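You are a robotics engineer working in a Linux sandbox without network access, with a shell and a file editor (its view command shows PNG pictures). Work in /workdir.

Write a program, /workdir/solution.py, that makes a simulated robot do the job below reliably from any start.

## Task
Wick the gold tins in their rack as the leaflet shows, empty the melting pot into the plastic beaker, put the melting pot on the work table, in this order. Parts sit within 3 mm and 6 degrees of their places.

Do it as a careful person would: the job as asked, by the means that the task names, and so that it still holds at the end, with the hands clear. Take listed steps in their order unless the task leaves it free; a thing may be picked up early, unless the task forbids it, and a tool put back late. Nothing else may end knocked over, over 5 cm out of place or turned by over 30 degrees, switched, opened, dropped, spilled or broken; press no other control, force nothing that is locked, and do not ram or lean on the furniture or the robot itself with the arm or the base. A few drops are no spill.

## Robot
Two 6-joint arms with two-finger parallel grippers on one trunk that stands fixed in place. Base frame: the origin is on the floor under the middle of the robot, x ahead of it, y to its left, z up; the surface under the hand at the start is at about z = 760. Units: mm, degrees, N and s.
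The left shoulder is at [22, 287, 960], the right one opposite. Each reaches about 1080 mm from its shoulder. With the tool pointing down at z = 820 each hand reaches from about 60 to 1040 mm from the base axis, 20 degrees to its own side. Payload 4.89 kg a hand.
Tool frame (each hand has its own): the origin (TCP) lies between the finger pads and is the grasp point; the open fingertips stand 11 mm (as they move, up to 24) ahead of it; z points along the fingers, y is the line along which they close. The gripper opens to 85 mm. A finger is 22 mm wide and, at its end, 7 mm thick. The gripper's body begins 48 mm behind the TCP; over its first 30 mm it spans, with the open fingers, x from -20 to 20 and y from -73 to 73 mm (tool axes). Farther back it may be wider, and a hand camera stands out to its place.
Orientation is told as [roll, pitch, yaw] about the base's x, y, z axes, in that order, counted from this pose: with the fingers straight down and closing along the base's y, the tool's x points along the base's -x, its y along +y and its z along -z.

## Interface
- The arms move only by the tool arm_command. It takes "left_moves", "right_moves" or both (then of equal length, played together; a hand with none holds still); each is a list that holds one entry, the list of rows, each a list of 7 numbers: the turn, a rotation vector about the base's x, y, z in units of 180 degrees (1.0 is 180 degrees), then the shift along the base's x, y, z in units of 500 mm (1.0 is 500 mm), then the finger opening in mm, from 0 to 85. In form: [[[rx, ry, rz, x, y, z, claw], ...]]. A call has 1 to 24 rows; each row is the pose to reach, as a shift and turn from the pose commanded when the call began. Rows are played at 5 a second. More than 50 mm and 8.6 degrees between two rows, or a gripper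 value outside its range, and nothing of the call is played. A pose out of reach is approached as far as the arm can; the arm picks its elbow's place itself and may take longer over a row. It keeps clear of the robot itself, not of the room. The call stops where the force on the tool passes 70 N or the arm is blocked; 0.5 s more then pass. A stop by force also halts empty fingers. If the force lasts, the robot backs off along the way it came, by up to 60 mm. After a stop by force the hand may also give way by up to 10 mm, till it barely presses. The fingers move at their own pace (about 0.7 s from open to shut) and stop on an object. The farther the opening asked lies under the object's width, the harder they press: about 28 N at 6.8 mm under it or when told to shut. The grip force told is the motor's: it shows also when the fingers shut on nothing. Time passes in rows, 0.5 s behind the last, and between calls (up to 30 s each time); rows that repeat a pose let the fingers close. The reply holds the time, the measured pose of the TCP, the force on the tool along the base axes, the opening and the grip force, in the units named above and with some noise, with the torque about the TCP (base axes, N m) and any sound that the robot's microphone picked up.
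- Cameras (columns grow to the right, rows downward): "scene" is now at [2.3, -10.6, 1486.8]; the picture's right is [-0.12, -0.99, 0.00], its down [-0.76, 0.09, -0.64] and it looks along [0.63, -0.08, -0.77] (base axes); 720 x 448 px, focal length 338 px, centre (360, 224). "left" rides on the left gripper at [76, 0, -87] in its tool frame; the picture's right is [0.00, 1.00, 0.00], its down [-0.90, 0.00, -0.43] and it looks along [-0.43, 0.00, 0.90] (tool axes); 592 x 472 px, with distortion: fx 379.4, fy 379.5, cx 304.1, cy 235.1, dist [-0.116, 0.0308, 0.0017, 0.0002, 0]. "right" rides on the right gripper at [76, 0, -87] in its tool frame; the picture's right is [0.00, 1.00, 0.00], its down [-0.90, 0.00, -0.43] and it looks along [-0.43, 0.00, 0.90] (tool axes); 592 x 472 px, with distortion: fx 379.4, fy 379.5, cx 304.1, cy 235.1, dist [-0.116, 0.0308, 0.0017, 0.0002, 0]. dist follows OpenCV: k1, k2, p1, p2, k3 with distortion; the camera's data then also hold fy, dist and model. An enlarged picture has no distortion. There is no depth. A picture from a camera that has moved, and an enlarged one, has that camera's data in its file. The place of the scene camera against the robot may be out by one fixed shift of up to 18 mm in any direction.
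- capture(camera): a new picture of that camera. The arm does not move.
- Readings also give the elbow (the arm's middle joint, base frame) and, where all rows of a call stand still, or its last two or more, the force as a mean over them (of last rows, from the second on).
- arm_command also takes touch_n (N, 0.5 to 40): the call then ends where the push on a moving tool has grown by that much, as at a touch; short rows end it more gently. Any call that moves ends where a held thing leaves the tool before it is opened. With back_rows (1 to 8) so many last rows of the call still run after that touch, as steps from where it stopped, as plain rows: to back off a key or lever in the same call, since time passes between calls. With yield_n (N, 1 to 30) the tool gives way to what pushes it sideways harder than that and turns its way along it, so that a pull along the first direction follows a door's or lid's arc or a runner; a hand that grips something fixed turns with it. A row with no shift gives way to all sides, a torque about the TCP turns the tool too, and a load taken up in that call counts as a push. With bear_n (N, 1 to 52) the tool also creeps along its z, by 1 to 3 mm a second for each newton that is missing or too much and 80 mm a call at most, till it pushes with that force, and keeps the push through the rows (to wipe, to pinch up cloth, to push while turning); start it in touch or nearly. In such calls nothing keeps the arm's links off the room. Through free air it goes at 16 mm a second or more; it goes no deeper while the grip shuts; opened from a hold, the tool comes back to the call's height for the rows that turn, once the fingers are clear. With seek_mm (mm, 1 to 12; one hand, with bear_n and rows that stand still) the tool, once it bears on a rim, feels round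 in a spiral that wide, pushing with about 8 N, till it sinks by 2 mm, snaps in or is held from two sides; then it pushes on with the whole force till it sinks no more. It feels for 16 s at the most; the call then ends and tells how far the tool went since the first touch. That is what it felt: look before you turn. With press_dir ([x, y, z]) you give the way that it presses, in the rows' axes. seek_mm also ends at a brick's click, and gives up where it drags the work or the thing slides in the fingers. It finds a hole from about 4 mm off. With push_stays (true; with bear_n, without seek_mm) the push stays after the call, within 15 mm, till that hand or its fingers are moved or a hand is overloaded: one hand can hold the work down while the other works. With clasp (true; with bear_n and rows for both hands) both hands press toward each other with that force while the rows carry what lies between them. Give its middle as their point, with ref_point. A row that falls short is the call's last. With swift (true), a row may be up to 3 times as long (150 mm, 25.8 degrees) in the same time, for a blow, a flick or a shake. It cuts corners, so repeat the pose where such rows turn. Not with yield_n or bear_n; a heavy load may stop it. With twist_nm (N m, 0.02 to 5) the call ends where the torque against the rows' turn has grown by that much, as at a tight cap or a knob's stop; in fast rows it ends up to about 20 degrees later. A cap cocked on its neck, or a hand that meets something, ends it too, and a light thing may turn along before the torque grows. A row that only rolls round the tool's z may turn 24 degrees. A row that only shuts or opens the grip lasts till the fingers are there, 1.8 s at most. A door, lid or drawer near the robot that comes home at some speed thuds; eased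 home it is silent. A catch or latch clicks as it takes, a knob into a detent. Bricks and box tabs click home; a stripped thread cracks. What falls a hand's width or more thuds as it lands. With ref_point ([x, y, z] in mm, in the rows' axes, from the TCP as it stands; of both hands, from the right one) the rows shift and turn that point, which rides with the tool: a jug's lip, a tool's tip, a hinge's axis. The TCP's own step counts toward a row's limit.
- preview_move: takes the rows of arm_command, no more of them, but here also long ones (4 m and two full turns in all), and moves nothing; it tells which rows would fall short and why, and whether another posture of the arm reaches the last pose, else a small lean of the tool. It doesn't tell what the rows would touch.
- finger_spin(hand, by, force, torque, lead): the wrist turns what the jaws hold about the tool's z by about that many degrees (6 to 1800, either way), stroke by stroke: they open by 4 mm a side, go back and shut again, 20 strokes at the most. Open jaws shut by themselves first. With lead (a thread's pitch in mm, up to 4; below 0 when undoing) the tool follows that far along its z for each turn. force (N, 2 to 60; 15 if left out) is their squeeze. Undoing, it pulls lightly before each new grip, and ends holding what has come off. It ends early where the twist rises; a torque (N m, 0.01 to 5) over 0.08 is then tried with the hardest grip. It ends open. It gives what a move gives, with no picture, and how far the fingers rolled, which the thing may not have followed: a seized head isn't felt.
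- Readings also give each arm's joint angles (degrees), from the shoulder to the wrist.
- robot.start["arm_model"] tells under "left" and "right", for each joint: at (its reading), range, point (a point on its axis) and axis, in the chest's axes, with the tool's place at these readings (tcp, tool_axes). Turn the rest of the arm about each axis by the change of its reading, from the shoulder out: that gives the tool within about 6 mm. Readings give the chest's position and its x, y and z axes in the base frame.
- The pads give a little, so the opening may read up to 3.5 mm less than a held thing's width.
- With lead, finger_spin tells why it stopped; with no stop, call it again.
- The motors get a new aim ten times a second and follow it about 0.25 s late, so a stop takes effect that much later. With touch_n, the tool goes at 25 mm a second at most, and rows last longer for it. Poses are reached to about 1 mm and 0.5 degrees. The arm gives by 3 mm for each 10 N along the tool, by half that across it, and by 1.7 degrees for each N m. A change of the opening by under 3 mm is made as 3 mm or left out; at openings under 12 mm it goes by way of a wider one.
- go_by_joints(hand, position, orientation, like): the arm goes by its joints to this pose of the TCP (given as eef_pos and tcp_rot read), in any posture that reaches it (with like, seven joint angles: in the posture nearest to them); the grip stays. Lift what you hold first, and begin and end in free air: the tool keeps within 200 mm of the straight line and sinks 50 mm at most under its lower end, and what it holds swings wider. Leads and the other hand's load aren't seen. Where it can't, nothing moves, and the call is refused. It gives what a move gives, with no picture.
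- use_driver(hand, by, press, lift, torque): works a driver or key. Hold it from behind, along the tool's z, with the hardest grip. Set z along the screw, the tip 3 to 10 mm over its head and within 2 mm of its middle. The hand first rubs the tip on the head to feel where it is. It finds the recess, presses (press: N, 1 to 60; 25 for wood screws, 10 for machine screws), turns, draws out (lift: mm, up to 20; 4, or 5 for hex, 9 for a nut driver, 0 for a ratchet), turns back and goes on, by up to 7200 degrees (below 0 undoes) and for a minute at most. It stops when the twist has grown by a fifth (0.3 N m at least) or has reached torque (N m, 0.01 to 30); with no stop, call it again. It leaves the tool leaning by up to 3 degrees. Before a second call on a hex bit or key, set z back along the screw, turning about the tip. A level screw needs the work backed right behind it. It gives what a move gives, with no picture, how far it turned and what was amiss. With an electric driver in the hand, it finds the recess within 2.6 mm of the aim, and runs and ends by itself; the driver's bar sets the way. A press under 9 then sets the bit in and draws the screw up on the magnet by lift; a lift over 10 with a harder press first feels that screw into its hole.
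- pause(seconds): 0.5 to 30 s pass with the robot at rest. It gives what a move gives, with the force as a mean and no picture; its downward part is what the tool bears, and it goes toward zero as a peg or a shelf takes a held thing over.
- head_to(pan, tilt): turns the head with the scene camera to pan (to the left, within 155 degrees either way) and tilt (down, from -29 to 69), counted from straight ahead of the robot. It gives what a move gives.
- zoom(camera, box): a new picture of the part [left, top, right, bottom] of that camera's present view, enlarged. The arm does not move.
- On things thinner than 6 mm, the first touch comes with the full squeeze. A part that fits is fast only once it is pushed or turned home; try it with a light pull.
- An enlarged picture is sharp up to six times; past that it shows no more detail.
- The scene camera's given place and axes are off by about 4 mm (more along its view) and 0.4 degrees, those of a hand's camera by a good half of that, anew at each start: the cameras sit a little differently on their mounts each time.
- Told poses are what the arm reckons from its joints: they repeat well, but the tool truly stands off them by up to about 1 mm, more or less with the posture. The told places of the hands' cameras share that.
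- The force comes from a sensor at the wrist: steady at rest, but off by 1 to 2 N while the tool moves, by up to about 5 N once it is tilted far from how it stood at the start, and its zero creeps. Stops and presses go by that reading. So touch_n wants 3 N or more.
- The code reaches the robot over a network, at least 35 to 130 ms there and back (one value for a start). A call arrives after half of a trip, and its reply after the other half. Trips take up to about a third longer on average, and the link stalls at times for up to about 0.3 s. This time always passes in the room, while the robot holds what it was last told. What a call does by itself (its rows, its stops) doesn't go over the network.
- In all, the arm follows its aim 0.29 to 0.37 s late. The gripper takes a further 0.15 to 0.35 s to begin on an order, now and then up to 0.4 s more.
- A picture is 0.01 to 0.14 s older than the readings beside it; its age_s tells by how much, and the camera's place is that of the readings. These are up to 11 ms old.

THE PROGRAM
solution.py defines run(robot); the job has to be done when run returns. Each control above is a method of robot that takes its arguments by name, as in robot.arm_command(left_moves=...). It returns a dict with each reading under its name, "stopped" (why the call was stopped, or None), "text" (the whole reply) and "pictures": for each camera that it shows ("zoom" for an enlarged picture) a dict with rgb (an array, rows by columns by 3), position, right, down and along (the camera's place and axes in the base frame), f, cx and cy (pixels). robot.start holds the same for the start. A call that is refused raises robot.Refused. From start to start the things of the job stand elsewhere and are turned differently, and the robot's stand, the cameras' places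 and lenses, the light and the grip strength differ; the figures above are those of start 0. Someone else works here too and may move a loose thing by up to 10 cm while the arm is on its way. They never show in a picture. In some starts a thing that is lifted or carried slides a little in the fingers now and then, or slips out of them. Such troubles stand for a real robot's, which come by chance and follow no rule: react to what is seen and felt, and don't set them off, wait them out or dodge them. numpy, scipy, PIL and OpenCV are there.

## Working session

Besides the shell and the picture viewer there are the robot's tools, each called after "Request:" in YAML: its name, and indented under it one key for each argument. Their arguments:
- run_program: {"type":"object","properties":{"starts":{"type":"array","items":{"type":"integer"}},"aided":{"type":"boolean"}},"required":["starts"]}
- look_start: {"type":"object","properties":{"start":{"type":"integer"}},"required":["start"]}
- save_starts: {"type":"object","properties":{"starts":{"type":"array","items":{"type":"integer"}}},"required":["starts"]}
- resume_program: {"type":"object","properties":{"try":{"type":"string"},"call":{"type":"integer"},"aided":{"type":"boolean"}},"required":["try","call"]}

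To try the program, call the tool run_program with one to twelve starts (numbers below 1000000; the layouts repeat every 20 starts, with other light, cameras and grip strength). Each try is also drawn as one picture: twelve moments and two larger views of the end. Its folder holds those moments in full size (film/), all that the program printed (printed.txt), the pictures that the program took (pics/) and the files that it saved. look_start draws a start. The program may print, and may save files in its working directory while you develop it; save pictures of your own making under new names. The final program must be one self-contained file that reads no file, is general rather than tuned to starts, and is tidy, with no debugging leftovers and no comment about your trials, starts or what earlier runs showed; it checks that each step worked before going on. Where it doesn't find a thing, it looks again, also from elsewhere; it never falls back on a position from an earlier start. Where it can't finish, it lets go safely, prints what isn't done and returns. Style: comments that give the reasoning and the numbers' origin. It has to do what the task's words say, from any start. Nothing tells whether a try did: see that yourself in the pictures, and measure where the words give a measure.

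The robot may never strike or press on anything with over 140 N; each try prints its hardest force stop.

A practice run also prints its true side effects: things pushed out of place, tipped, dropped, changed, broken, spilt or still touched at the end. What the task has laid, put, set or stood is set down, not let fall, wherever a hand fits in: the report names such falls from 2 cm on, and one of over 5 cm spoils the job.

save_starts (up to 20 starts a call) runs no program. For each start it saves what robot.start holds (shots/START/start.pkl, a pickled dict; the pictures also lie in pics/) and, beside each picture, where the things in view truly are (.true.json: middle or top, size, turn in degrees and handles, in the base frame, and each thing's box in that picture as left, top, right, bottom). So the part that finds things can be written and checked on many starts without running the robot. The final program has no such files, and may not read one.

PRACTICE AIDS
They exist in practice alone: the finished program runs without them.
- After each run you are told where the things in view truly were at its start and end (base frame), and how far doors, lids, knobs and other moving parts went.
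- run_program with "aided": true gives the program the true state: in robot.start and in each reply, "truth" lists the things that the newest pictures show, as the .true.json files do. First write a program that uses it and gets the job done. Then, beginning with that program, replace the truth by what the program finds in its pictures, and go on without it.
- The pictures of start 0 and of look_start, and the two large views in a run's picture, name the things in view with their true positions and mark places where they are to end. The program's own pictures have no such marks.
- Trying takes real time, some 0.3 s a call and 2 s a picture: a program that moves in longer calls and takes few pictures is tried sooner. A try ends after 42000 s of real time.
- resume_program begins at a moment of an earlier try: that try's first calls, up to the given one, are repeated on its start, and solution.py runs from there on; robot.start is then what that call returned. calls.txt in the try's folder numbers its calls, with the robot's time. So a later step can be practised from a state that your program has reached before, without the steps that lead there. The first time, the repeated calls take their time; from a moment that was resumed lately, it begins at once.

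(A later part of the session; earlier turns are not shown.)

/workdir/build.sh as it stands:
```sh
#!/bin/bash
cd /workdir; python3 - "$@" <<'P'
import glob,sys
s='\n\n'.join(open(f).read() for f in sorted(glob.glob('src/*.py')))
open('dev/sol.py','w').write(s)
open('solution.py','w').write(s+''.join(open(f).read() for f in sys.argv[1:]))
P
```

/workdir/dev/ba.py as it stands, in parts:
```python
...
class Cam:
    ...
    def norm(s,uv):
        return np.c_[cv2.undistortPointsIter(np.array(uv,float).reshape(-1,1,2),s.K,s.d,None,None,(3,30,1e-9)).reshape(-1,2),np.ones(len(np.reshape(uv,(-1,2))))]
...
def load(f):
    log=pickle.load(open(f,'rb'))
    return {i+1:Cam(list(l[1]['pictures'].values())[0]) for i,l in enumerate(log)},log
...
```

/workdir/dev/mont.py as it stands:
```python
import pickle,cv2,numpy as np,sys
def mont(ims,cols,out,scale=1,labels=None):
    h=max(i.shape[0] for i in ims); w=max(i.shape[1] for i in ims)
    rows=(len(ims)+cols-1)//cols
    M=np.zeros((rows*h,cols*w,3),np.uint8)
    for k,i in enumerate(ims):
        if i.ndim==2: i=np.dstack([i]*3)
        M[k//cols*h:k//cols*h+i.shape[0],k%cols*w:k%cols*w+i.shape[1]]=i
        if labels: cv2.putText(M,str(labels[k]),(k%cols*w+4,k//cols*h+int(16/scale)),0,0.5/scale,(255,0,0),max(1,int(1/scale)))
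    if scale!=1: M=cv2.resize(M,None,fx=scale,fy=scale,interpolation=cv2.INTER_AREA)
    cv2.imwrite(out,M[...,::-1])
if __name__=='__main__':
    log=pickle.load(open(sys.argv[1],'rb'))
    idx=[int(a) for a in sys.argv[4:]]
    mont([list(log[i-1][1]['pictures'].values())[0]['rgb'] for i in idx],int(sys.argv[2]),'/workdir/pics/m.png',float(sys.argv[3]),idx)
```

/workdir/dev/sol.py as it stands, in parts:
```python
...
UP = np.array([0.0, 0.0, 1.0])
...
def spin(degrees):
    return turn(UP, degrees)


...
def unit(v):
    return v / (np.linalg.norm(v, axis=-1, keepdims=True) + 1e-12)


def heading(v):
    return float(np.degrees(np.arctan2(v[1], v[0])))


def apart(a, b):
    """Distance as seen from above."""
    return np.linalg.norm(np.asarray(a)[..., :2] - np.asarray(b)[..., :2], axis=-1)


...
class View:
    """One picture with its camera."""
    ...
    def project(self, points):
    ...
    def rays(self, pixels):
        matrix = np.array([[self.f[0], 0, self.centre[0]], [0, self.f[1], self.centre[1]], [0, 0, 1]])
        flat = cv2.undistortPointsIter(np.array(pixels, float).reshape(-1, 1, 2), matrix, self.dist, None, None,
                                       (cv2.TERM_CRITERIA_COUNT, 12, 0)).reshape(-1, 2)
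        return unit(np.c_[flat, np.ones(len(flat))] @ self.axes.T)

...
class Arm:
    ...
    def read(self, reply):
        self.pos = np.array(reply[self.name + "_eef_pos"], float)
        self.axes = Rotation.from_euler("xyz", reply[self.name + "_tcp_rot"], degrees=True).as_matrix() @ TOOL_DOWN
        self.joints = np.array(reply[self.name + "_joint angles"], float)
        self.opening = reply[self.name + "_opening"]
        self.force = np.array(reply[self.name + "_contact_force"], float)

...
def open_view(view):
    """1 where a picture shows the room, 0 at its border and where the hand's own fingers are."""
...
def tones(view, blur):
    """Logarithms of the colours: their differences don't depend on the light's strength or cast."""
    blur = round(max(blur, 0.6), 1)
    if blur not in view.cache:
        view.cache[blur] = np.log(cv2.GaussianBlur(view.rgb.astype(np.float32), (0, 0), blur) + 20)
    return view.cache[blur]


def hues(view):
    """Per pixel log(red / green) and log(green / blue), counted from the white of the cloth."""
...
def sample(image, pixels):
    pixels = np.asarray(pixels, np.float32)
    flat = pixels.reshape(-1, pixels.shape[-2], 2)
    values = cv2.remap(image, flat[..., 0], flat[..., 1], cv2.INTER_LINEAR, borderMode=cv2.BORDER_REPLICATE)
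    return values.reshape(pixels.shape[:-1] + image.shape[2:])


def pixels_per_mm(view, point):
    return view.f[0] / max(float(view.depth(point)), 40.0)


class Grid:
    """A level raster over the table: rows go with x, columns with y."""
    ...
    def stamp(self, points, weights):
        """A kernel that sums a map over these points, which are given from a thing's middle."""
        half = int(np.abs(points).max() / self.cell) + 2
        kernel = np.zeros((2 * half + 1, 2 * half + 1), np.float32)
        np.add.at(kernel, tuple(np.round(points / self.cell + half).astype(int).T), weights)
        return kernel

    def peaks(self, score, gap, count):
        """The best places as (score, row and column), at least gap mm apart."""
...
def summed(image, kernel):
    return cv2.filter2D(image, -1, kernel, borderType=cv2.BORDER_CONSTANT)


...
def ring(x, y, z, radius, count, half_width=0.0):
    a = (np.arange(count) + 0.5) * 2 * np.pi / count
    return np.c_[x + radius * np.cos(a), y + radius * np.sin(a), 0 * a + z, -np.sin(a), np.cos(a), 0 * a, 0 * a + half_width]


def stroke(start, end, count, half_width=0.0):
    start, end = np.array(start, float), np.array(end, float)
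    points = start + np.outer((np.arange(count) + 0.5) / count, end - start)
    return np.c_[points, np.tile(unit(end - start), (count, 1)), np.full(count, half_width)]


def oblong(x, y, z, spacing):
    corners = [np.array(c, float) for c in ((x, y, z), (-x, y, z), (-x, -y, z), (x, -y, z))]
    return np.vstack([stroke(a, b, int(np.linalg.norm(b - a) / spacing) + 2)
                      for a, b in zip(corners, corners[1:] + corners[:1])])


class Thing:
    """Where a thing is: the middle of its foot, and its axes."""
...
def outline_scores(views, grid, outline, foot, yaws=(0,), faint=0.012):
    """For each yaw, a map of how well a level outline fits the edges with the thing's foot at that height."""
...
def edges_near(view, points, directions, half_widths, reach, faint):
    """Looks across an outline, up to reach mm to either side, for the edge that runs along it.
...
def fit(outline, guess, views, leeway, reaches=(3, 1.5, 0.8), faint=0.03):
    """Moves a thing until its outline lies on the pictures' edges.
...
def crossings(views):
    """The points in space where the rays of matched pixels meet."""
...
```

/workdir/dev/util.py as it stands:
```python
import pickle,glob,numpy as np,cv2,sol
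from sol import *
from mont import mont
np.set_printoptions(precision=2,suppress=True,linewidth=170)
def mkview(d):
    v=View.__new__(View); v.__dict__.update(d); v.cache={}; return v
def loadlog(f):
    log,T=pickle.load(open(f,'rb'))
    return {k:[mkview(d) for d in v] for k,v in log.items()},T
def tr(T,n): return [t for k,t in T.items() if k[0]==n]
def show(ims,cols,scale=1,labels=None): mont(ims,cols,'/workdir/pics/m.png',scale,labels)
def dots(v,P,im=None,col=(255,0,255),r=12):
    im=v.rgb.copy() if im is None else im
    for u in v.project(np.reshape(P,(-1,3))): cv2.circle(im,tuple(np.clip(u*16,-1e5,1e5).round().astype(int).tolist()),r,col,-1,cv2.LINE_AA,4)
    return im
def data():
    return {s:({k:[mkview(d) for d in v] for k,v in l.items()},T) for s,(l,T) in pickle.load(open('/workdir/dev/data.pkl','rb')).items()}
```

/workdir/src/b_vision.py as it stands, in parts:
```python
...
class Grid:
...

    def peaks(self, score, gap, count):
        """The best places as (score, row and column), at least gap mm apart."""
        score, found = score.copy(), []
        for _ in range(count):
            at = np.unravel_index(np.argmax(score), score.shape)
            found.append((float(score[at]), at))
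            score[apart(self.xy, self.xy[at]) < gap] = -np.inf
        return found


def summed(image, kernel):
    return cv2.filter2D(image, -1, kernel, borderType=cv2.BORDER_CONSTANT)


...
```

View /workdir/pics/m.png

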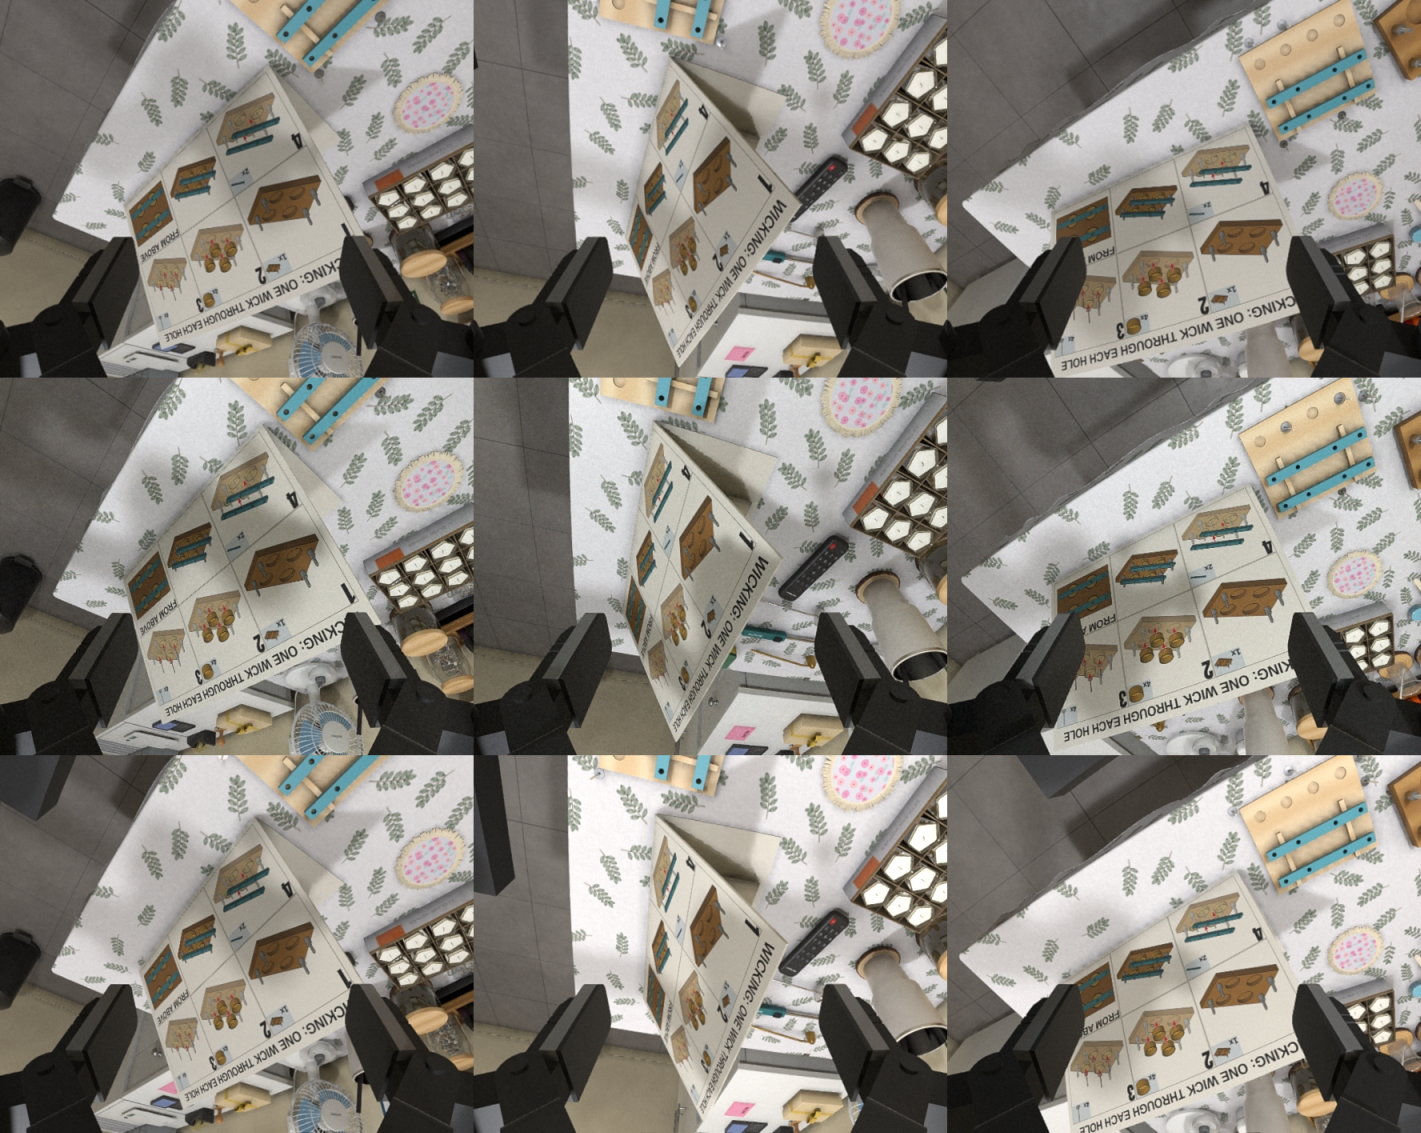

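```bash
cd /workdir/dev; cat > t1.py <<'E'
from util import *
D=data()
rng=np.random.default_rng(0)
for s,(l,T) in D.items():
    P=crossings(l['leaf']); P=P[(P[:,2]>790)&(P[:,2]<1060)]
    best=None
    for _ in range(300):
        a,b,c=P[rng.choice(len(P),3,replace=False)]; n=unit(np.cross(b-a,c-a)); k=np.abs((P-a)@n)<3
        if best is None or k.sum()>best.sum(): best=k
    Q=P[best]; m=Q.mean(0); n=np.linalg.svd(Q-m)[2][2]; n*=np.sign(n[2])
    t=tr(T,'wicking leaflet')[0]; c=np.array(t['centre'])
    yaw=heading(-n); R=spin(yaw); q=(Q-c)@R; 
    foot=(m-c)@R; sl=np.degrees(np.arcsin(n[2])); x0=foot[0]-(m[2]-760)*np.tan(np.radians(sl))
    print(s,len(P),best.sum(),'yaw',round(yaw-90,1),[v for k,v in t.items() if 'turn' in k],'slope',round(sl,1),'foot x',round(x0,1),'y',np.sort(q[:,1])[[0,2,-3,-1]],'z',np.sort(Q[:,2])[[0,-3,-1]], 'bars',np.mean([b['centre'] for b in tr(T,'wick bar')],0)-c)
E
python3 t1.py
```

```text
22 403 336 yaw -94.5 [] slope 30.0 foot x -99.6 y [-193.19 -165.21  194.95  197.98] z [ 790.6  1017.01 1017.75] bars [ -71.  338. -114.]
26 183 183 yaw -254.5 [] slope 71.5 foot x -556.3 y [-281.22 -244.03  895.07  919.72] z [ 790.63 1016.09 1046.95] bars [ -24.  351. -114.]
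24 309 309 yaw 1.9 [] slope 84.0 foot x -1534.9 y [-591.92 -553.73   90.05   98.42] z [ 790.03 1017.29 1019.32] bars [   7.  333. -114.]
25 352 352 yaw -151.3 [] slope 80.5 foot x -986.9 y [-141.93 -126.13  391.67  445.13] z [ 792.02 1016.66 1025.63] bars [ -93.  347. -114.]
27 250 192 yaw -92.2 [] slope 29.9 foot x -99.5 y [-168.28 -123.99  197.53  201.68] z [ 803.25 1015.75 1016.88] bars [ -54.  321. -114.]
29 353 317 yaw -90.3 [] slope 30.0 foot x -99.3 y [-188.66 -169.54  196.85  212.37] z [ 792.25 1017.71 1018.22] bars [ -95.  343. -114.]
32 279 279 yaw -244.6 [] slope 77.2 foot x -766.7 y [-308.19 -288.69  788.17  954.24] z [ 790.08 1016.31 1021.14] bars [ -36.  321. -114.]
33 338 338 yaw -76.7 [] slope 80.7 foot x -990.6 y [-879.09 -662.89  339.87  345.75] z [ 791.83 1044.81 1052.81] bars [ -99.   350.5 -114. ]
35 309 309 yaw -27.2 [] slope 85.8 foot x -2146.7 y [-834.49 -702.02  166.03  324.11] z [ 790.15 1016.37 1016.49] bars [ -84.  338. -114.]
37 377 316 yaw -90.1 [] slope 29.9 foot x -99.1 y [-202.13 -185.96  193.23  197.95] z [ 792.37 1017.67 1020.73] bars [ -90.  326. -114.]
```

```bash
cd /workdir/dev; python3 - <<'E'
from util import *
D=data()
l=D[22][0]; m=D[27][0]
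show([l['board'][0].rgb,l['board'][2].rgb,l['rackR'][0].rgb,l['wick'][0].rgb,l['wick'][3].rgb,m['wick'][1].rgb,l['tins'][0].rgb,l['tins'][1].rgb,m['rackL'][0].rgb],3,0.9)
E
```

```text
(no output)
```

View /workdir/pics/m.png

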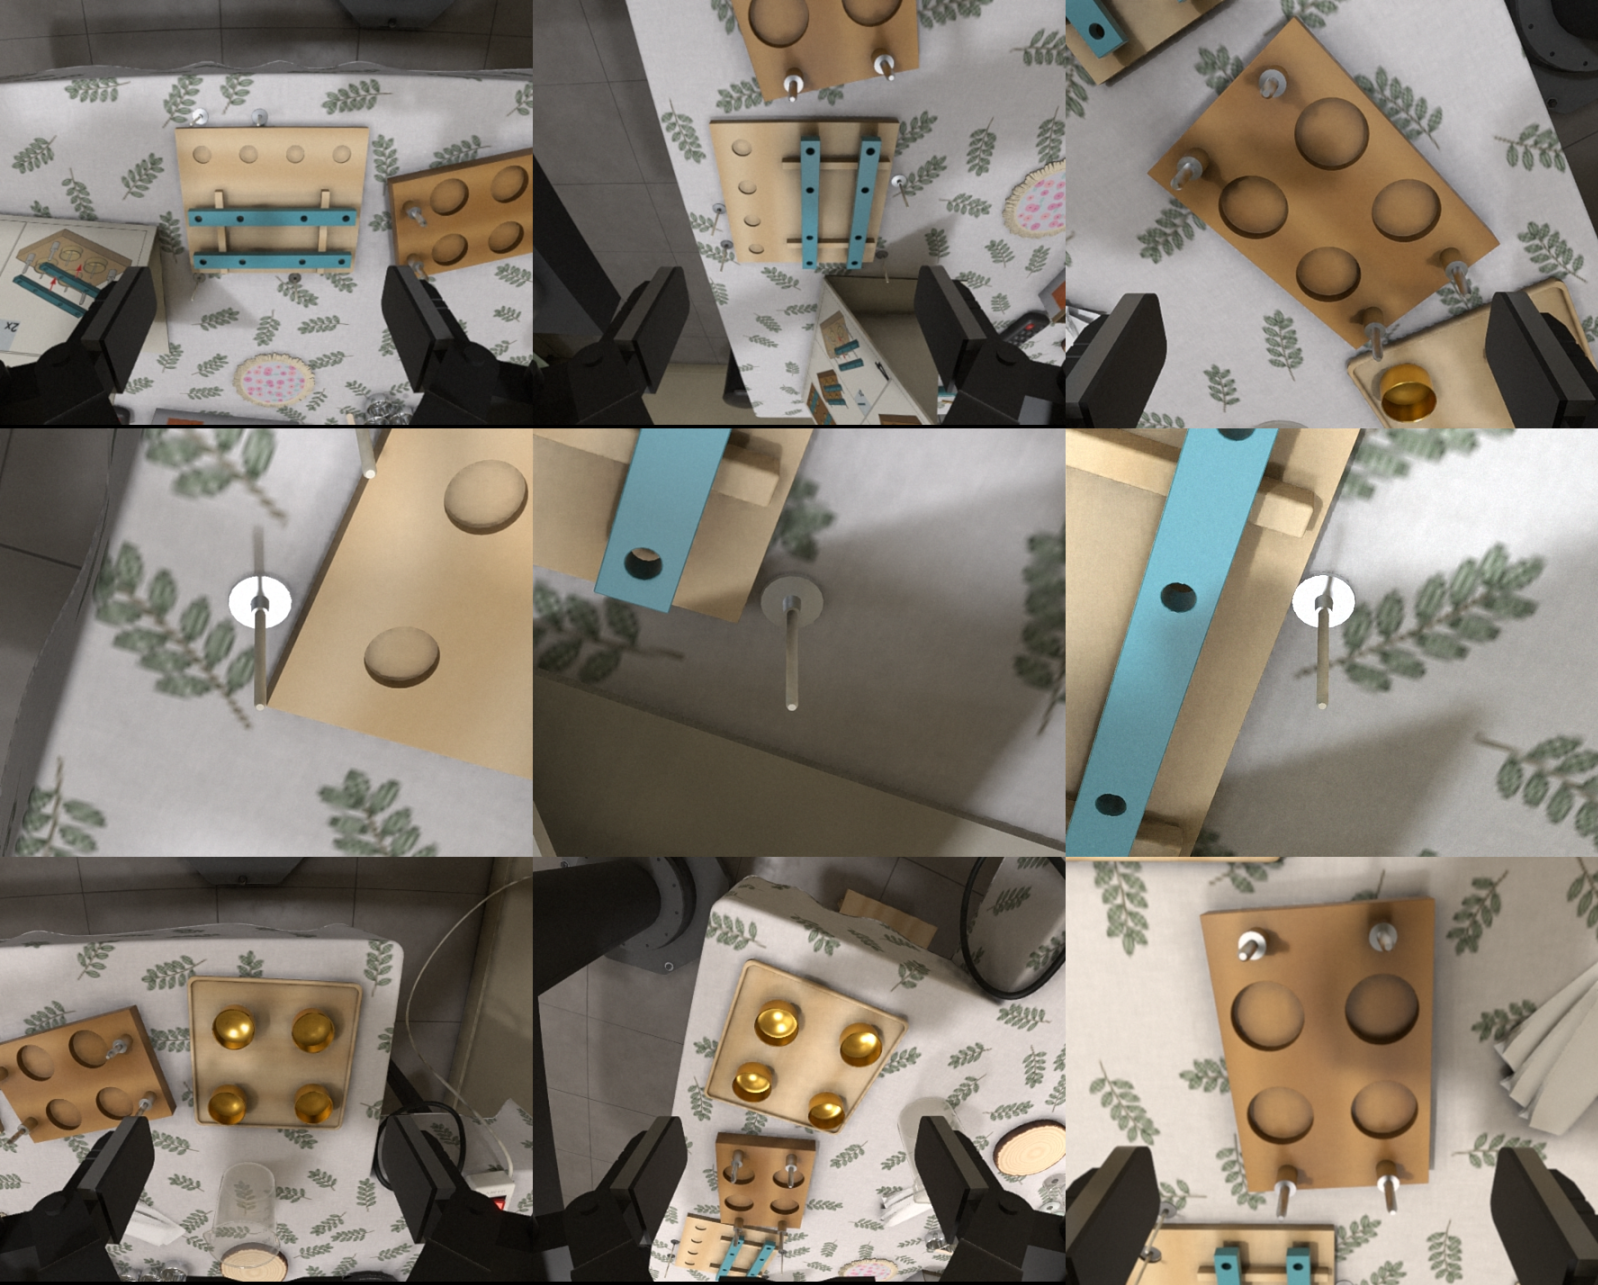

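```bash
cd /workdir; cat > src/c_things.py <<'E'
# ---------------------------------------------------------------- the things of the job
# Sizes in mm, measured in enlarged pictures; heights count from a thing's foot.

RACK_TOP, POCKET_FLOOR, PIN_SHOULDER, PIN_TOP = 20.0, 12.0, 36.0, 61.0
POCKETS = np.array([(x, y, POCKET_FLOOR) for y in (-31, 31) for x in (-31, 31)])
PINS = np.array([(x, y, 0.0) for y in (-31, 31) for x in (-72, 72)])
TIN_RADIUS, TIN_HEIGHT = 19.0, 19.0
WICK_HEIGHT, WICK_RADIUS, TAB_RADIUS = 40.0, 1.25, 7.5
BAR_HEIGHT, BAR_HOLES, RAIL_TOP = 8.0, (-72, -31, 31, 72), 15.0
BOARD_FLOOR = 4.0

RACK_OUTLINE = np.vstack([oblong(86, 58, RACK_TOP, 5)] + [ring(x, y, RACK_TOP, 20, 28) for x, y, _ in POCKETS])
BAR_OUTLINE = np.vstack([oblong(82, 8, BAR_HEIGHT, 4)] + [ring(x, 0, BAR_HEIGHT, 3.6, 12) for x in BAR_HOLES])


def tint(view, red, blue):
    """1 where log(red / green) and log(green / blue) lie in these ranges."""
    hue = hues(view)
    inside = (hue[..., 0] > red[0]) & (hue[..., 0] < red[1]) & (hue[..., 1] > blue[0]) & (hue[..., 1] < blue[1])
    return inside.astype(np.float32)


def brown(view):
    return tint(view, (0.24, 0.65), (0.45, 1.0))


def gold(view):
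    return tint(view, (0.1, 0.75), (0.98, 9))


def teal(view):
    return tint(view, (-1.3, -0.3), (-0.3, 0.15))


def colour_map(views, grid, z, colour):
    """The share of the pictures that show this colour at each place of the raster."""
    total = seen = 0
    for view in views:
        pixels = grid.pixels(view, z)
        visible = sample(open_view(view), pixels)
        total, seen = total + visible * sample(colour(view), pixels), seen + visible
    return (total / np.maximum(seen, 0.5)).astype(np.float32)


def patch(grid, half_x, half_y, yaw):
    """A kernel that averages a map over an oblong."""
    xs, ys = (np.arange(-half, half + 0.1, grid.cell / 2) for half in (half_x, half_y))
    points = np.stack(np.meshgrid(xs, ys), -1).reshape(-1, 2) @ spin(yaw)[:2, :2].T
    return grid.stamp(points, np.full(len(points), 1 / len(points)))


def best_places(grid, scores, yaws, foot, gap, count):
    """The best places in a stack of score maps, one map for each yaw."""
    return [Thing(np.r_[grid.xy[at], foot], spin(yaws[int(np.argmax(scores[(slice(None),) + at]))]), score)
            for score, at in grid.peaks(scores.max(0), gap, count)]


def spot_rack(views, middle, half, table):
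    grid, yaws = Grid(middle, np.add(half, 100), 2.5), np.arange(0, 180, 3)
    wood = colour_map(views, grid, table + RACK_TOP, lambda view: np.maximum(brown(view), gold(view)))
    scores = outline_scores(views, grid, RACK_OUTLINE, table, yaws)
    scores = scores * np.array([summed(wood, patch(grid, 82, 54, yaw)) for yaw in yaws])
    return best_places(grid, scores, yaws, table, 60, 2)


def spot_bars(views, middle, half, foot):
    grid, yaws = Grid(middle, np.add(half, 90), 2.0), np.arange(0, 180, 3)
    paint = colour_map(views, grid, foot + BAR_HEIGHT, teal)
    # Teal along the bar and none beside it.
    scores = np.array([2 * summed(paint, patch(grid, 80, 7, yaw)) - 2.5 * summed(paint, patch(grid, 84, 24, yaw)) for yaw in yaws])
    return best_places(grid, scores, yaws, foot, 30, 4)


def spot_tins(views, middle, half, foot):
    grid = Grid(middle, np.add(half, 30), 1.5)
    shine = colour_map(views, grid, foot + TIN_HEIGHT / 2, gold)
    scores = 1.5 * summed(shine, patch(grid, 15, 15, 0)) - summed(shine, patch(grid, 32, 32, 0))
    return best_places(grid, scores[None], [0], foot, 34, 6)


def rod_map(view, scale):
    """Per pixel, from 0 to 1: how much it looks like part of an upright wick, which differs from
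    what lies on both its sides and stays the same along its length."""
    key = ("rods", round(scale, 1))
    if key not in view.cache:
        coarse = np.stack(np.meshgrid(*[np.linspace(0, n - 1, 24) for n in view.size]), -1).reshape(-1, 2)
        points = view.eye + 300 * view.rays(coarse)
        along = cv2.resize(unit(view.project(points + UP) - view.project(points)).reshape(24, 24, 2), tuple(view.size.tolist()))
        across = along[..., ::-1] * [1, -1]
        pixels = np.stack(np.meshgrid(*[np.arange(n) for n in view.size]), -1)
        image = tones(view, 0.5 * scale)

        def change(way, mm):
            return np.sqrt(((sample(image, pixels + way * (mm * scale)) - image) ** 2).mean(-1))

        beside = np.minimum(change(across, 2.6), change(across, -2.6))
        lengthwise = (change(along, 2.6) + change(along, -2.6)) / 2
        view.cache[key] = (beside / (beside + lengthwise + 0.03)).astype(np.float32)
    return view.cache[key]


def spot_wicks(views, middle, half, foot):
    grid = Grid(middle, half, 1.0)
    total = seen = 0
    for view in views:
        rods = rod_map(view, pixels_per_mm(view, np.r_[grid.middle, foot + 20]))
        for z in np.arange(8, WICK_HEIGHT - 2, 4):
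            pixels = grid.pixels(view, foot + z)
            visible = sample(open_view(view), pixels)
            total, seen = total + visible * (sample(rods, pixels) - 0.2), seen + visible / 8
    rods = total / 8 / np.maximum(seen, 0.75 * len(views))
    tabs = outline_scores(views, grid, ring(0, 0, 0.5, TAB_RADIUS, 40), foot)[0]
    return best_places(grid, (rods + 0.5 * cv2.dilate(tabs, np.ones((3, 3))))[None], [0], foot, 14, 8)
E
./build.sh dev/gather.py; cd dev; cat > t2.py <<'E'
from util import *
import json,time
def err(th,tt): return min(apart(th.pos,t['centre']) for t in tt)
for s in range(20):
    st=pickle.load(open(f'../shots/{s}/start.pkl','rb')); v=View(st['pictures']['scene'])
    T=[]
    for f in glob.glob(f'../shots/{s}/**/*.true.json',recursive=True):
        j=json.load(open(f)); T+=j if isinstance(j,list) else j['things']
    g=lambda n:[t for t in T if t['name']==n] or [dict(centre=[0,0])]
    t=time.time()
    r=spot_rack([v],(550,0),(300,450),760); b=spot_bars([v],(550,0),(300,550),775); ti=spot_tins([v],(550,0),(300,500),764)
    f=lambda x,n:' '.join('%.2f/%.0f'%(a.support,err(a,g(n))) for a in x)
    print(s,'rack',f(r,'wicking rack'),'| bars',f(b,'wick bar'),'| tins',f(ti,'gold tealight tin'),round(time.time()-t,1))
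E
python3 t2.py
```

```text
0 rack 0.46/1 0.14/64 | bars 1.04/5 1.04/5 0.85/29 0.84/31 | tins 0.87/7 0.86/7 0.71/4 0.70/4 0.00/105 0.00/95 3.0
1 rack 0.24/7 0.14/209 | bars 1.06/8 1.03/10 0.87/31 0.85/30 | tins 1.04/5 1.00/7 0.90/7 0.86/4 0.06/36 0.04/35 3.0
2 rack 0.36/8 0.10/66 | bars 1.00/7 0.98/7 0.82/25 0.81/35 | tins 0.87/13 0.73/11 0.68/9 0.56/11 0.00/192 0.00/97 3.0
3 rack 0.32/3 0.11/211 | bars 0.96/7 0.96/7 0.80/35 0.79/35 | tins 0.86/2 0.73/3 0.68/3 0.62/4 0.00/196 0.00/189 3.0
4 rack 0.41/7 0.13/59 | bars 0.97/9 0.93/7 0.78/37 0.78/24 | tins 0.80/4 0.73/6 0.67/5 0.59/6 0.00/147 0.00/285 2.9
5 rack 0.19/4 0.10/206 | bars 1.04/3 1.04/1 0.85/27 0.85/31 | tins 0.91/9 0.83/8 0.75/8 0.71/8 0.00/116 0.00/125 3.1
6 rack 0.10/8 0.10/170 | bars 1.09/5 1.08/6 0.88/32 0.87/33 | tins 0.83/11 0.79/13 0.64/14 0.57/14 0.01/21 0.00/119 3.5
7 rack 0.53/9 0.14/218 | bars 1.05/6 1.05/6 0.86/27 0.85/27 | tins 0.99/15 0.94/17 0.90/15 0.87/14 0.02/20 0.01/20 3.6
8 rack 0.29/2 0.14/210 | bars 1.08/8 1.07/9 0.88/34 0.87/26 | tins 0.93/4 0.87/6 0.83/5 0.63/5 0.00/116 0.00/257 3.4
9 rack 0.32/7 0.14/230 | bars 1.02/7 1.02/6 0.83/33 0.83/35 | tins 0.85/12 0.80/13 0.78/14 0.58/13 0.00/195 0.00/113 3.4
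10 rack 0.26/9 0.13/211 | bars 1.08/9 1.05/9 0.87/31 0.87/32 | tins 0.93/5 0.92/7 0.86/8 0.85/7 0.01/38 0.00/114 3.5
11 rack 0.20/6 0.06/66 | bars 1.07/6 1.07/2 0.89/32 0.89/35 | tins 0.84/14 0.82/14 0.72/13 0.72/12 0.00/181 0.00/102 3.6
12 rack 0.38/6 0.15/189 | bars 1.06/5 1.04/6 0.86/35 0.85/25 | tins 1.05/11 0.97/11 0.96/9 0.93/11 0.02/30 0.00/184 3.6
13 rack 0.14/8 0.10/214 | bars 1.05/7 1.02/8 0.85/24 0.84/36 | tins 0.70/8 0.61/9 0.59/8 0.49/8 0.00/118 0.00/95 3.7
14 rack 0.25/7 0.11/193 | bars 1.07/4 1.05/3 0.87/27 0.85/31 | tins 0.85/11 0.75/10 0.73/10 0.62/7 0.00/196 0.00/187 3.9
15 rack 0.30/10 0.09/192 | bars 1.08/8 1.07/8 0.88/28 0.87/28 | tins 1.02/13 0.97/12 0.82/13 0.69/13 0.02/27 0.02/22 3.7
16 rack 0.39/12 0.12/65 | bars 1.07/9 1.06/9 0.86/39 0.86/39 | tins 0.96/19 0.95/18 0.89/18 0.84/18 0.03/16 0.01/18 3.9
17 rack 0.45/9 0.17/67 | bars 1.07/11 1.07/11 0.87/19 0.87/19 | tins 1.11/4 0.94/4 0.90/4 0.89/2 0.08/35 0.00/190 3.7
18 rack 0.13/2 0.11/195 | bars 1.07/3 1.06/3 0.86/29 0.86/29 | tins 0.85/7 0.82/8 0.59/9 0.51/9 0.00/121 0.00/207 3.8
19 rack 0.32/2 0.12/69 | bars 1.07/3 1.06/4 0.87/27 0.87/32 | tins 1.03/13 1.01/9 0.98/10 0.88/10 0.04/28 0.00/115 3.7
```

```bash
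cd /workdir; python3 - <<'E'
s=open('src/c_things.py').read()
i=s.index('def best_places'); j=s.index('def spot_tins')
s=s[:i]+'''def best_places(grid, scores, yaws, foot, gap, count):
    """The best places in a stack of score maps, one map for each yaw. Each place found rules out
    those within gap mm along and across it."""
    best, found = scores.max(0), []
    for _ in range(count):
        at = np.unravel_index(np.argmax(best), best.shape)
        found.append(Thing(np.r_[grid.xy[at], foot], spin(yaws[int(np.argmax(scores[:, at[0], at[1]]))]), float(best[at])))
        best[np.linalg.norm((grid.xy - grid.xy[at]) @ found[-1].axes[:2, :2] / gap, axis=-1) < 1] = -np.inf
    return found


def spot_rack(views, middle, half, table):
    grid, yaws = Grid(middle, np.add(half, 100), 3.0), np.arange(0, 180, 4)
    wood = colour_map(views, grid, table + RACK_TOP, brown)
    scores = np.array([2 * summed(wood, patch(grid, 84, 56, yaw)) - 2 * summed(wood, patch(grid, 106, 78, yaw)) for yaw in yaws])
    return best_places(grid, scores + outline_scores(views, grid, RACK_OUTLINE, table, yaws), yaws, table, 120, 2)


def spot_bars(views, middle, half, foot):
    grid, yaws = Grid(middle, np.add(half, 90), 2.0), np.arange(0, 180, 3)
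    paint = colour_map(views, grid, foot + BAR_HEIGHT, teal)
    # Teal along the bar and none beside it.
    scores = np.array([2 * summed(paint, patch(grid, 80, 7, yaw)) - 2.5 * summed(paint, patch(grid, 84, 24, yaw)) for yaw in yaws])
    return best_places(grid, scores, yaws, foot, (150, 14), 3)


'''+s[j:]
open('src/c_things.py','w').write(s)
s=open('src/b_vision.py').read()
i=s.index('    def peaks'); j=s.index('def summed')
s=s[:i].rstrip()+'\n\n\n'+s[j:]
open('src/b_vision.py','w').write(s)
E
./build.sh dev/gather.py; cd dev; python3 t2.py | cut -d'|' -f1,2; cat > t3.py <<'E'
from util import *
import time
D=data()
def err(th,tt): return min(apart(th.pos,t['centre']) for t in tt)
for s,(l,T) in D.items():
    t=time.time(); c=np.mean([b['centre'] for b in tr(T,'wick bar')],0)-[30,0,0]
    w=spot_wicks(l['board'],c,170,761)
    print(s,' '.join('%.2f/%.1f'%(a.support,err(a,tr(T,'tabbed wick'))) for a in w),len(tr(T,'tabbed wick')),round(time.time()-t,1))
E
python3 t3.py
```

```text
0 rack 1.24/2 0.66/484 | bars 1.04/5 1.04/5 0.44/279 
1 rack 1.01/7 0.55/211 | bars 1.06/8 1.03/10 0.32/81 
2 rack 1.09/6 0.66/518 | bars 1.00/7 0.98/7 0.42/263 
3 rack 1.06/3 0.57/510 | bars 0.96/7 0.96/7 0.33/78 
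4 rack 1.18/7 0.58/206 | bars 0.97/9 0.93/7 0.29/97 
5 rack 0.97/5 0.57/555 | bars 1.04/3 1.04/1 0.45/449 
6 rack 0.88/8 0.59/568 | bars 1.09/5 1.08/6 0.46/359 
7 rack 1.27/9 0.59/219 | bars 1.05/6 1.05/6 0.32/87 
8 rack 1.06/4 0.63/210 | bars 1.08/8 1.07/9 0.31/87 
9 rack 1.04/9 0.63/230 | bars 1.02/7 1.02/6 0.30/98 
10 rack 1.00/9 0.54/507 | bars 1.08/9 1.05/9 0.34/91 
11 rack 0.96/5 0.51/537 | bars 1.07/6 1.07/2 0.31/107 
12 rack 1.17/8 0.60/188 | bars 1.06/5 1.04/6 0.31/82 
13 rack 0.91/9 0.53/213 | bars 1.05/7 1.02/8 0.34/975 
14 rack 1.02/5 0.61/615 | bars 1.07/4 1.05/3 0.32/83 
15 rack 1.07/11 0.58/535 | bars 1.08/8 1.07/8 0.31/103 
16 rack 1.17/12 0.64/493 | bars 1.07/9 1.06/9 0.54/575 
17 rack 1.20/9 0.51/513 | bars 1.07/11 1.07/11 0.32/96 
18 rack 0.90/3 0.52/195 | bars 1.07/3 1.06/3 0.34/89 
19 rack 1.09/3 0.63/501 | bars 1.07/3 1.06/4 0.33/93 
22 0.69/0.0 0.66/0.0 0.61/1.0 0.61/1.0 0.36/117.4 0.33/108.3 0.32/113.4 0.30/101.8 4 0.4
26 0.74/1.0 0.72/1.4 0.72/1.4 0.67/0.0 0.36/61.9 0.32/48.1 0.32/45.4 0.32/32.3 4 0.4
24 0.70/1.0 0.63/1.0 0.58/1.0 0.56/1.4 0.37/97.7 0.32/117.6 0.30/92.9 0.29/54.0 4 0.4
25 0.72/1.0 0.68/1.0 0.68/1.0 0.56/1.0 0.34/54.6 0.33/33.3 0.30/124.6 0.30/19.7 4 0.4
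27 0.65/1.0 0.65/0.0 0.64/1.0 0.52/1.0 0.45/106.3 0.34/96.8 0.33/163.7 0.32/111.1 4 0.4
29 0.80/0.0 0.75/1.0 0.71/0.0 0.63/0.0 0.45/141.3 0.33/132.1 0.32/138.0 0.32/78.8 4 0.4
32 0.75/0.0 0.69/0.0 0.69/0.0 0.65/0.0 0.32/111.3 0.31/114.0 0.31/113.1 0.31/94.5 4 0.4
33 0.67/1.1 0.63/2.1 0.61/2.1 0.52/2.1 0.35/151.6 0.34/48.6 0.32/85.2 0.30/39.2 4 0.4
35 0.81/1.0 0.73/0.0 0.67/0.0 0.61/0.0 0.40/124.4 0.35/57.8 0.35/81.8 0.31/42.0 4 0.4
37 0.72/0.0 0.69/0.0 0.66/0.0 0.47/1.0 0.34/144.9 0.33/90.7 0.32/106.0 0.32/62.3 4 0.4
```

```bash
cd /workdir; cat >> src/c_things.py <<'E'


def facing(rows, eye):
    """For each row of a ring round the z axis: is it on the camera's side of the wall's two outlines?"""
    return ((eye[:2] - rows[:, :2]) * rows[:, :2]).sum(1) > 0


def flanks(eye, low, high, count):
    """The two outlines of a round wall; low and high are its (radius, z) at both ends."""
    towards, spread = heading(eye), np.degrees(np.arccos(min(high[0] / max(np.hypot(*eye[:2]), 1e-6), 1)))
    return np.vstack([stroke(*[spin(towards + side * spread) @ [radius, 0, z] for radius, z in (low, high)], count)
                      for side in (-1, 1)])


def tin_outline(eye):
    rim, base = ring(0, 0, TIN_HEIGHT, TIN_RADIUS - 0.15, 60), ring(0, 0, 0.3, TIN_RADIUS, 40)
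    return np.vstack([rim, base[facing(base, eye)], flanks(eye, (TIN_RADIUS, 1), (TIN_RADIUS, TIN_HEIGHT), 4)])


def wick_outline(eye):
    tab, top = ring(0, 0, 0.5, TAB_RADIUS, 40), ring(0, 0, WICK_HEIGHT, WICK_RADIUS, 12)
    return np.vstack([tab, top[~facing(top, eye)], stroke((0, 0, 7), (0, 0, WICK_HEIGHT - 1), 20, WICK_RADIUS)])
E
./build.sh dev/gather.py; cd dev; cat >> util.py <<'E'
def over(v,th,outline,im=None,r=12,col=(255,0,255)):
    rows=outline((v.eye-th.pos)@th.axes) if callable(outline) else outline
    return dots(v,th.at(rows[:,:3]),im,col,r)
def crop(v,im,P,m,size=300):
    u=v.project(P); h=m*pixels_per_mm(v,P); M=np.array([[size/2/h,0,size/2-u[0]*size/2/h],[0,size/2/h,size/2-u[1]*size/2/h]])
    return cv2.warpAffine(im,M,(size,size),flags=cv2.INTER_CUBIC)
def resid(v,th,outline,reach=1.0,faint=.03):
    rows=outline((v.eye-th.pos)@th.axes) if callable(outline) else outline
    P=th.at(rows[:,:3]); e,a,vis,f=edges_near(v,P,rows[:,3:6]@th.axes.T,rows[:,6],reach,faint)
    r=((e-v.project(P))*a).sum(1)/pixels_per_mm(v,th.pos); r[~f]=np.nan; return rows,r
E
cat > t4.py <<'E'
from util import *
D=data(); ims=[]; R=[]
for s,(l,T) in D.items():
    for v,t in zip(l['wick'],tr(T,'tabbed wick')):
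        c=np.array(t['centre'])-[0,0,20]
        w=fit(wick_outline,Thing(c+[1,-1,1]),[v],(3,3,3,0,0,0)); w2=fit(wick_outline,w,l['board']+[v],(3,3,3,0,0,0),(1.5,1))
        rows,r=resid(v,w2,wick_outline); R.append([np.nanmedian(r[:40]),np.nanmedian(r[40:-20])])
        if s<26: print(s,c[2],w.pos-c,round(w.support,2),w2.pos-c,round(w2.support,2),R[-1])
        if len(ims)<12: ims.append(crop(v,over(v,w,wick_outline),w.pos+[0,0,20],22,380))
print(np.median(R,0))
show(ims,4)
E
python3 t4.py
```

```text
22 760.0 [ 1.96 -4.59 -6.32] 0.98 [ 1.95 -4.53 -6.23] 0.53 [np.float64(0.031220545656684473), np.float64(0.010849406204457181)]
22 760.0 [ 1.68 -4.5  -6.25] 1.0 [ 1.54 -4.01 -5.45] 0.55 [np.float64(0.054000232999381476), np.float64(0.15002556083665222)]
22 760.0 [ 2.25 -3.88 -6.  ] 0.97 [ 2.13 -3.48 -5.35] 0.61 [np.float64(0.045411151030086874), np.float64(0.13648199015516188)]
22 760.0 [ 2.03 -4.7  -6.72] 0.92 [ 1.68 -3.72 -5.06] 0.5 [np.float64(0.10741539657678935), np.float64(0.22679434802908457)]
24 760.0 [ 1.83 -2.37 -5.43] 0.98 [ 1.56 -1.51 -4.11] 0.58 [np.float64(0.04124958731973649), np.float64(0.2481686740636735)]
24 760.0 [ 1.74 -2.57 -6.14] 0.98 [ 1.48 -1.88 -4.95] 0.66 [np.float64(0.07144871100442733), np.float64(0.20622835481664678)]
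24 760.0 [ 1.68 -2.44 -4.8 ] 0.91 [ 1.56 -2.01 -4.1 ] 0.59 [np.float64(0.03153468826168652), np.float64(0.3361308729575579)]
24 760.0 [ 2.01 -3.65 -6.87] 0.97 [ 1.82 -3.2  -6.11] 0.56 [np.float64(0.054743627807084284), np.float64(0.115005175037271)]
25 760.0 [ 2.36 -3.66 -5.83] 0.98 [ 2.51 -4.06 -6.49] 0.48 [np.float64(0.004881523568531217), np.float64(-0.007048245403816992)]
25 760.0 [ 2.05 -4.16 -6.28] 0.94 [ 1.85 -3.57 -5.32] 0.56 [np.float64(0.06549419408920654), np.float64(0.09807678364193098)]
25 764.0 [ 1.83 -3.85 -5.63] 1.0 [ 1.85 -3.86 -5.63] 0.51 [np.float64(0.0038481894071447087), np.float64(0.09921038984542889)]
25 764.0 [ 1.87 -3.89 -5.48] 0.98 [ 1.73 -3.47 -4.79] 0.58 [np.float64(0.02893607060716061), np.float64(0.1678610843585841)]
[0.05  nan]/workdir/dev/t4.py:7: RuntimeWarning: All-NaN slice encountered
  rows,r=resid(v,w2,wick_outline); R.append([np.nanmedian(r[:40]),np.nanmedian(r[40:-20])])
```

View /workdir/pics/m.png

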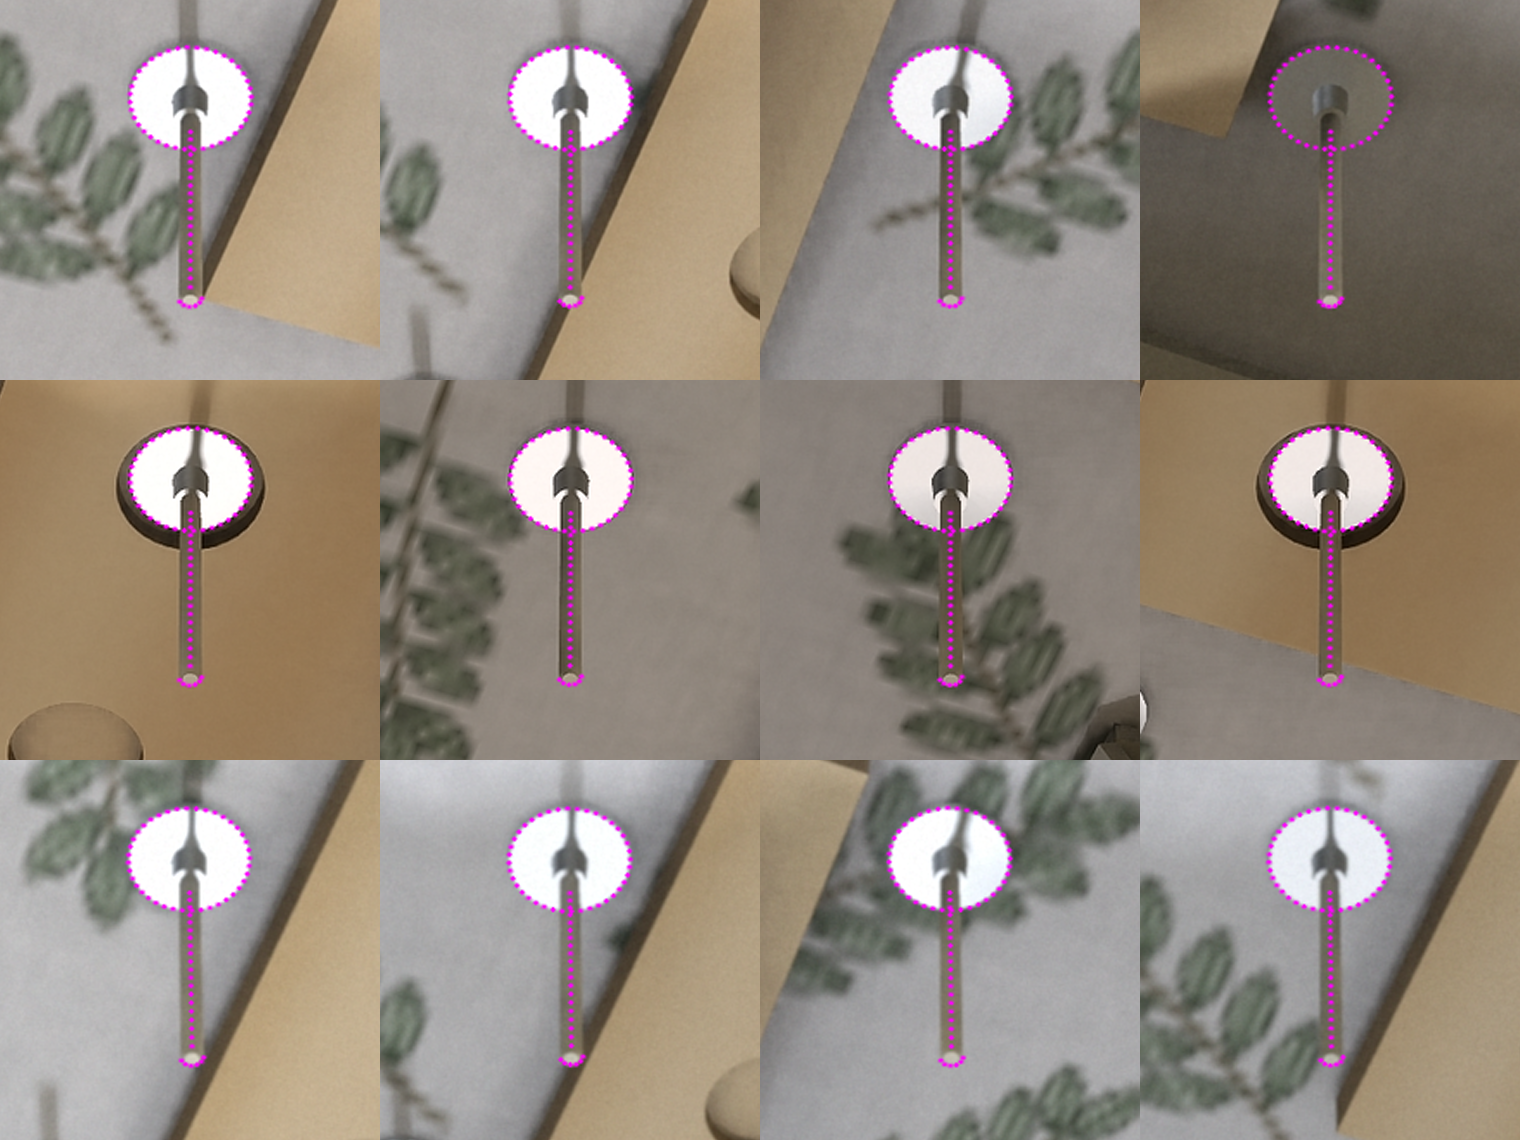

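```bash
cd /workdir/dev; cat > t4.py <<'E'
from util import *
D=data(); ims=[]; R=[]
tab=ring(0,0,.5,7.5,40)
for s,(l,T) in D.items():
    for v,t in zip(l['wick'],tr(T,'tabbed wick')):
        c=np.array(t['centre'])-[0,0,20]
        w=fit(tab,Thing(c),[v],(3,3,0,0,0,0))
        rows,r=resid(v,w,tab)
        # profile along rod axis & across
        zs=np.arange(36,44,.05); p=sample(tones(v,.6),v.project(w.at(np.outer(zs,UP)))[None])[0].mean(-1); g=np.gradient(p)
        side=unit(np.cross(UP,w.pos-v.eye)); ys=np.arange(-3,3,.05)
        q=np.mean([sample(tones(v,.6),v.project(w.at(UP*z+np.outer(ys,side)))[None])[0].mean(-1) for z in range(15,38)],0); gq=np.abs(np.gradient(q))
        R.append([*(w.pos-c)[:2],np.nanmedian(r),np.nanmedian(r[np.abs(unit(rows[:,:2])@side[:2])>.8]),zs[g.argmax()],zs[g.argmin()],ys[:60][gq[:60].argmax()],ys[60:][gq[60:].argmax()]])
        if len(ims)<8: ims.append(np.vstack([crop(v,v.rgb,w.pos+[0,0,z],m,300) for z,m in((0,9),(40,4))]))
R=np.array(R); print(np.median(R,0),np.std(R,0)); print(R[:8])
show(ims[::2],4)
E
python3 t4.py
```

```text
[ 0.21 -0.55  0.21  0.23 38.2  40.3  -1.15  1.2 ] [0.62 0.51 0.03 0.05 0.19 0.17 0.19 0.3 ]
[[ 0.7  -0.97  0.27  0.28 37.95 40.   -1.2   1.15]
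 [ 0.28 -0.92  0.2   0.21 38.3  40.25 -1.05  1.5 ]
 [ 0.94 -0.46  0.23  0.23 38.1  40.2  -1.05  1.25]
 [ 0.67 -0.91  0.23  0.31 37.85 40.3  -1.25  1.35]
 [-0.1  -0.6   0.22  0.26 37.95 40.1  -1.35  0.95]
 [-0.18 -0.36  0.21  0.28 38.2  40.35 -1.45  1.  ]
 [-0.08 -0.34  0.22  0.31 38.15 40.15 -1.6   2.65]
 [-0.48 -0.87  0.23  0.26 38.25 40.45 -1.4   1.05]]
```

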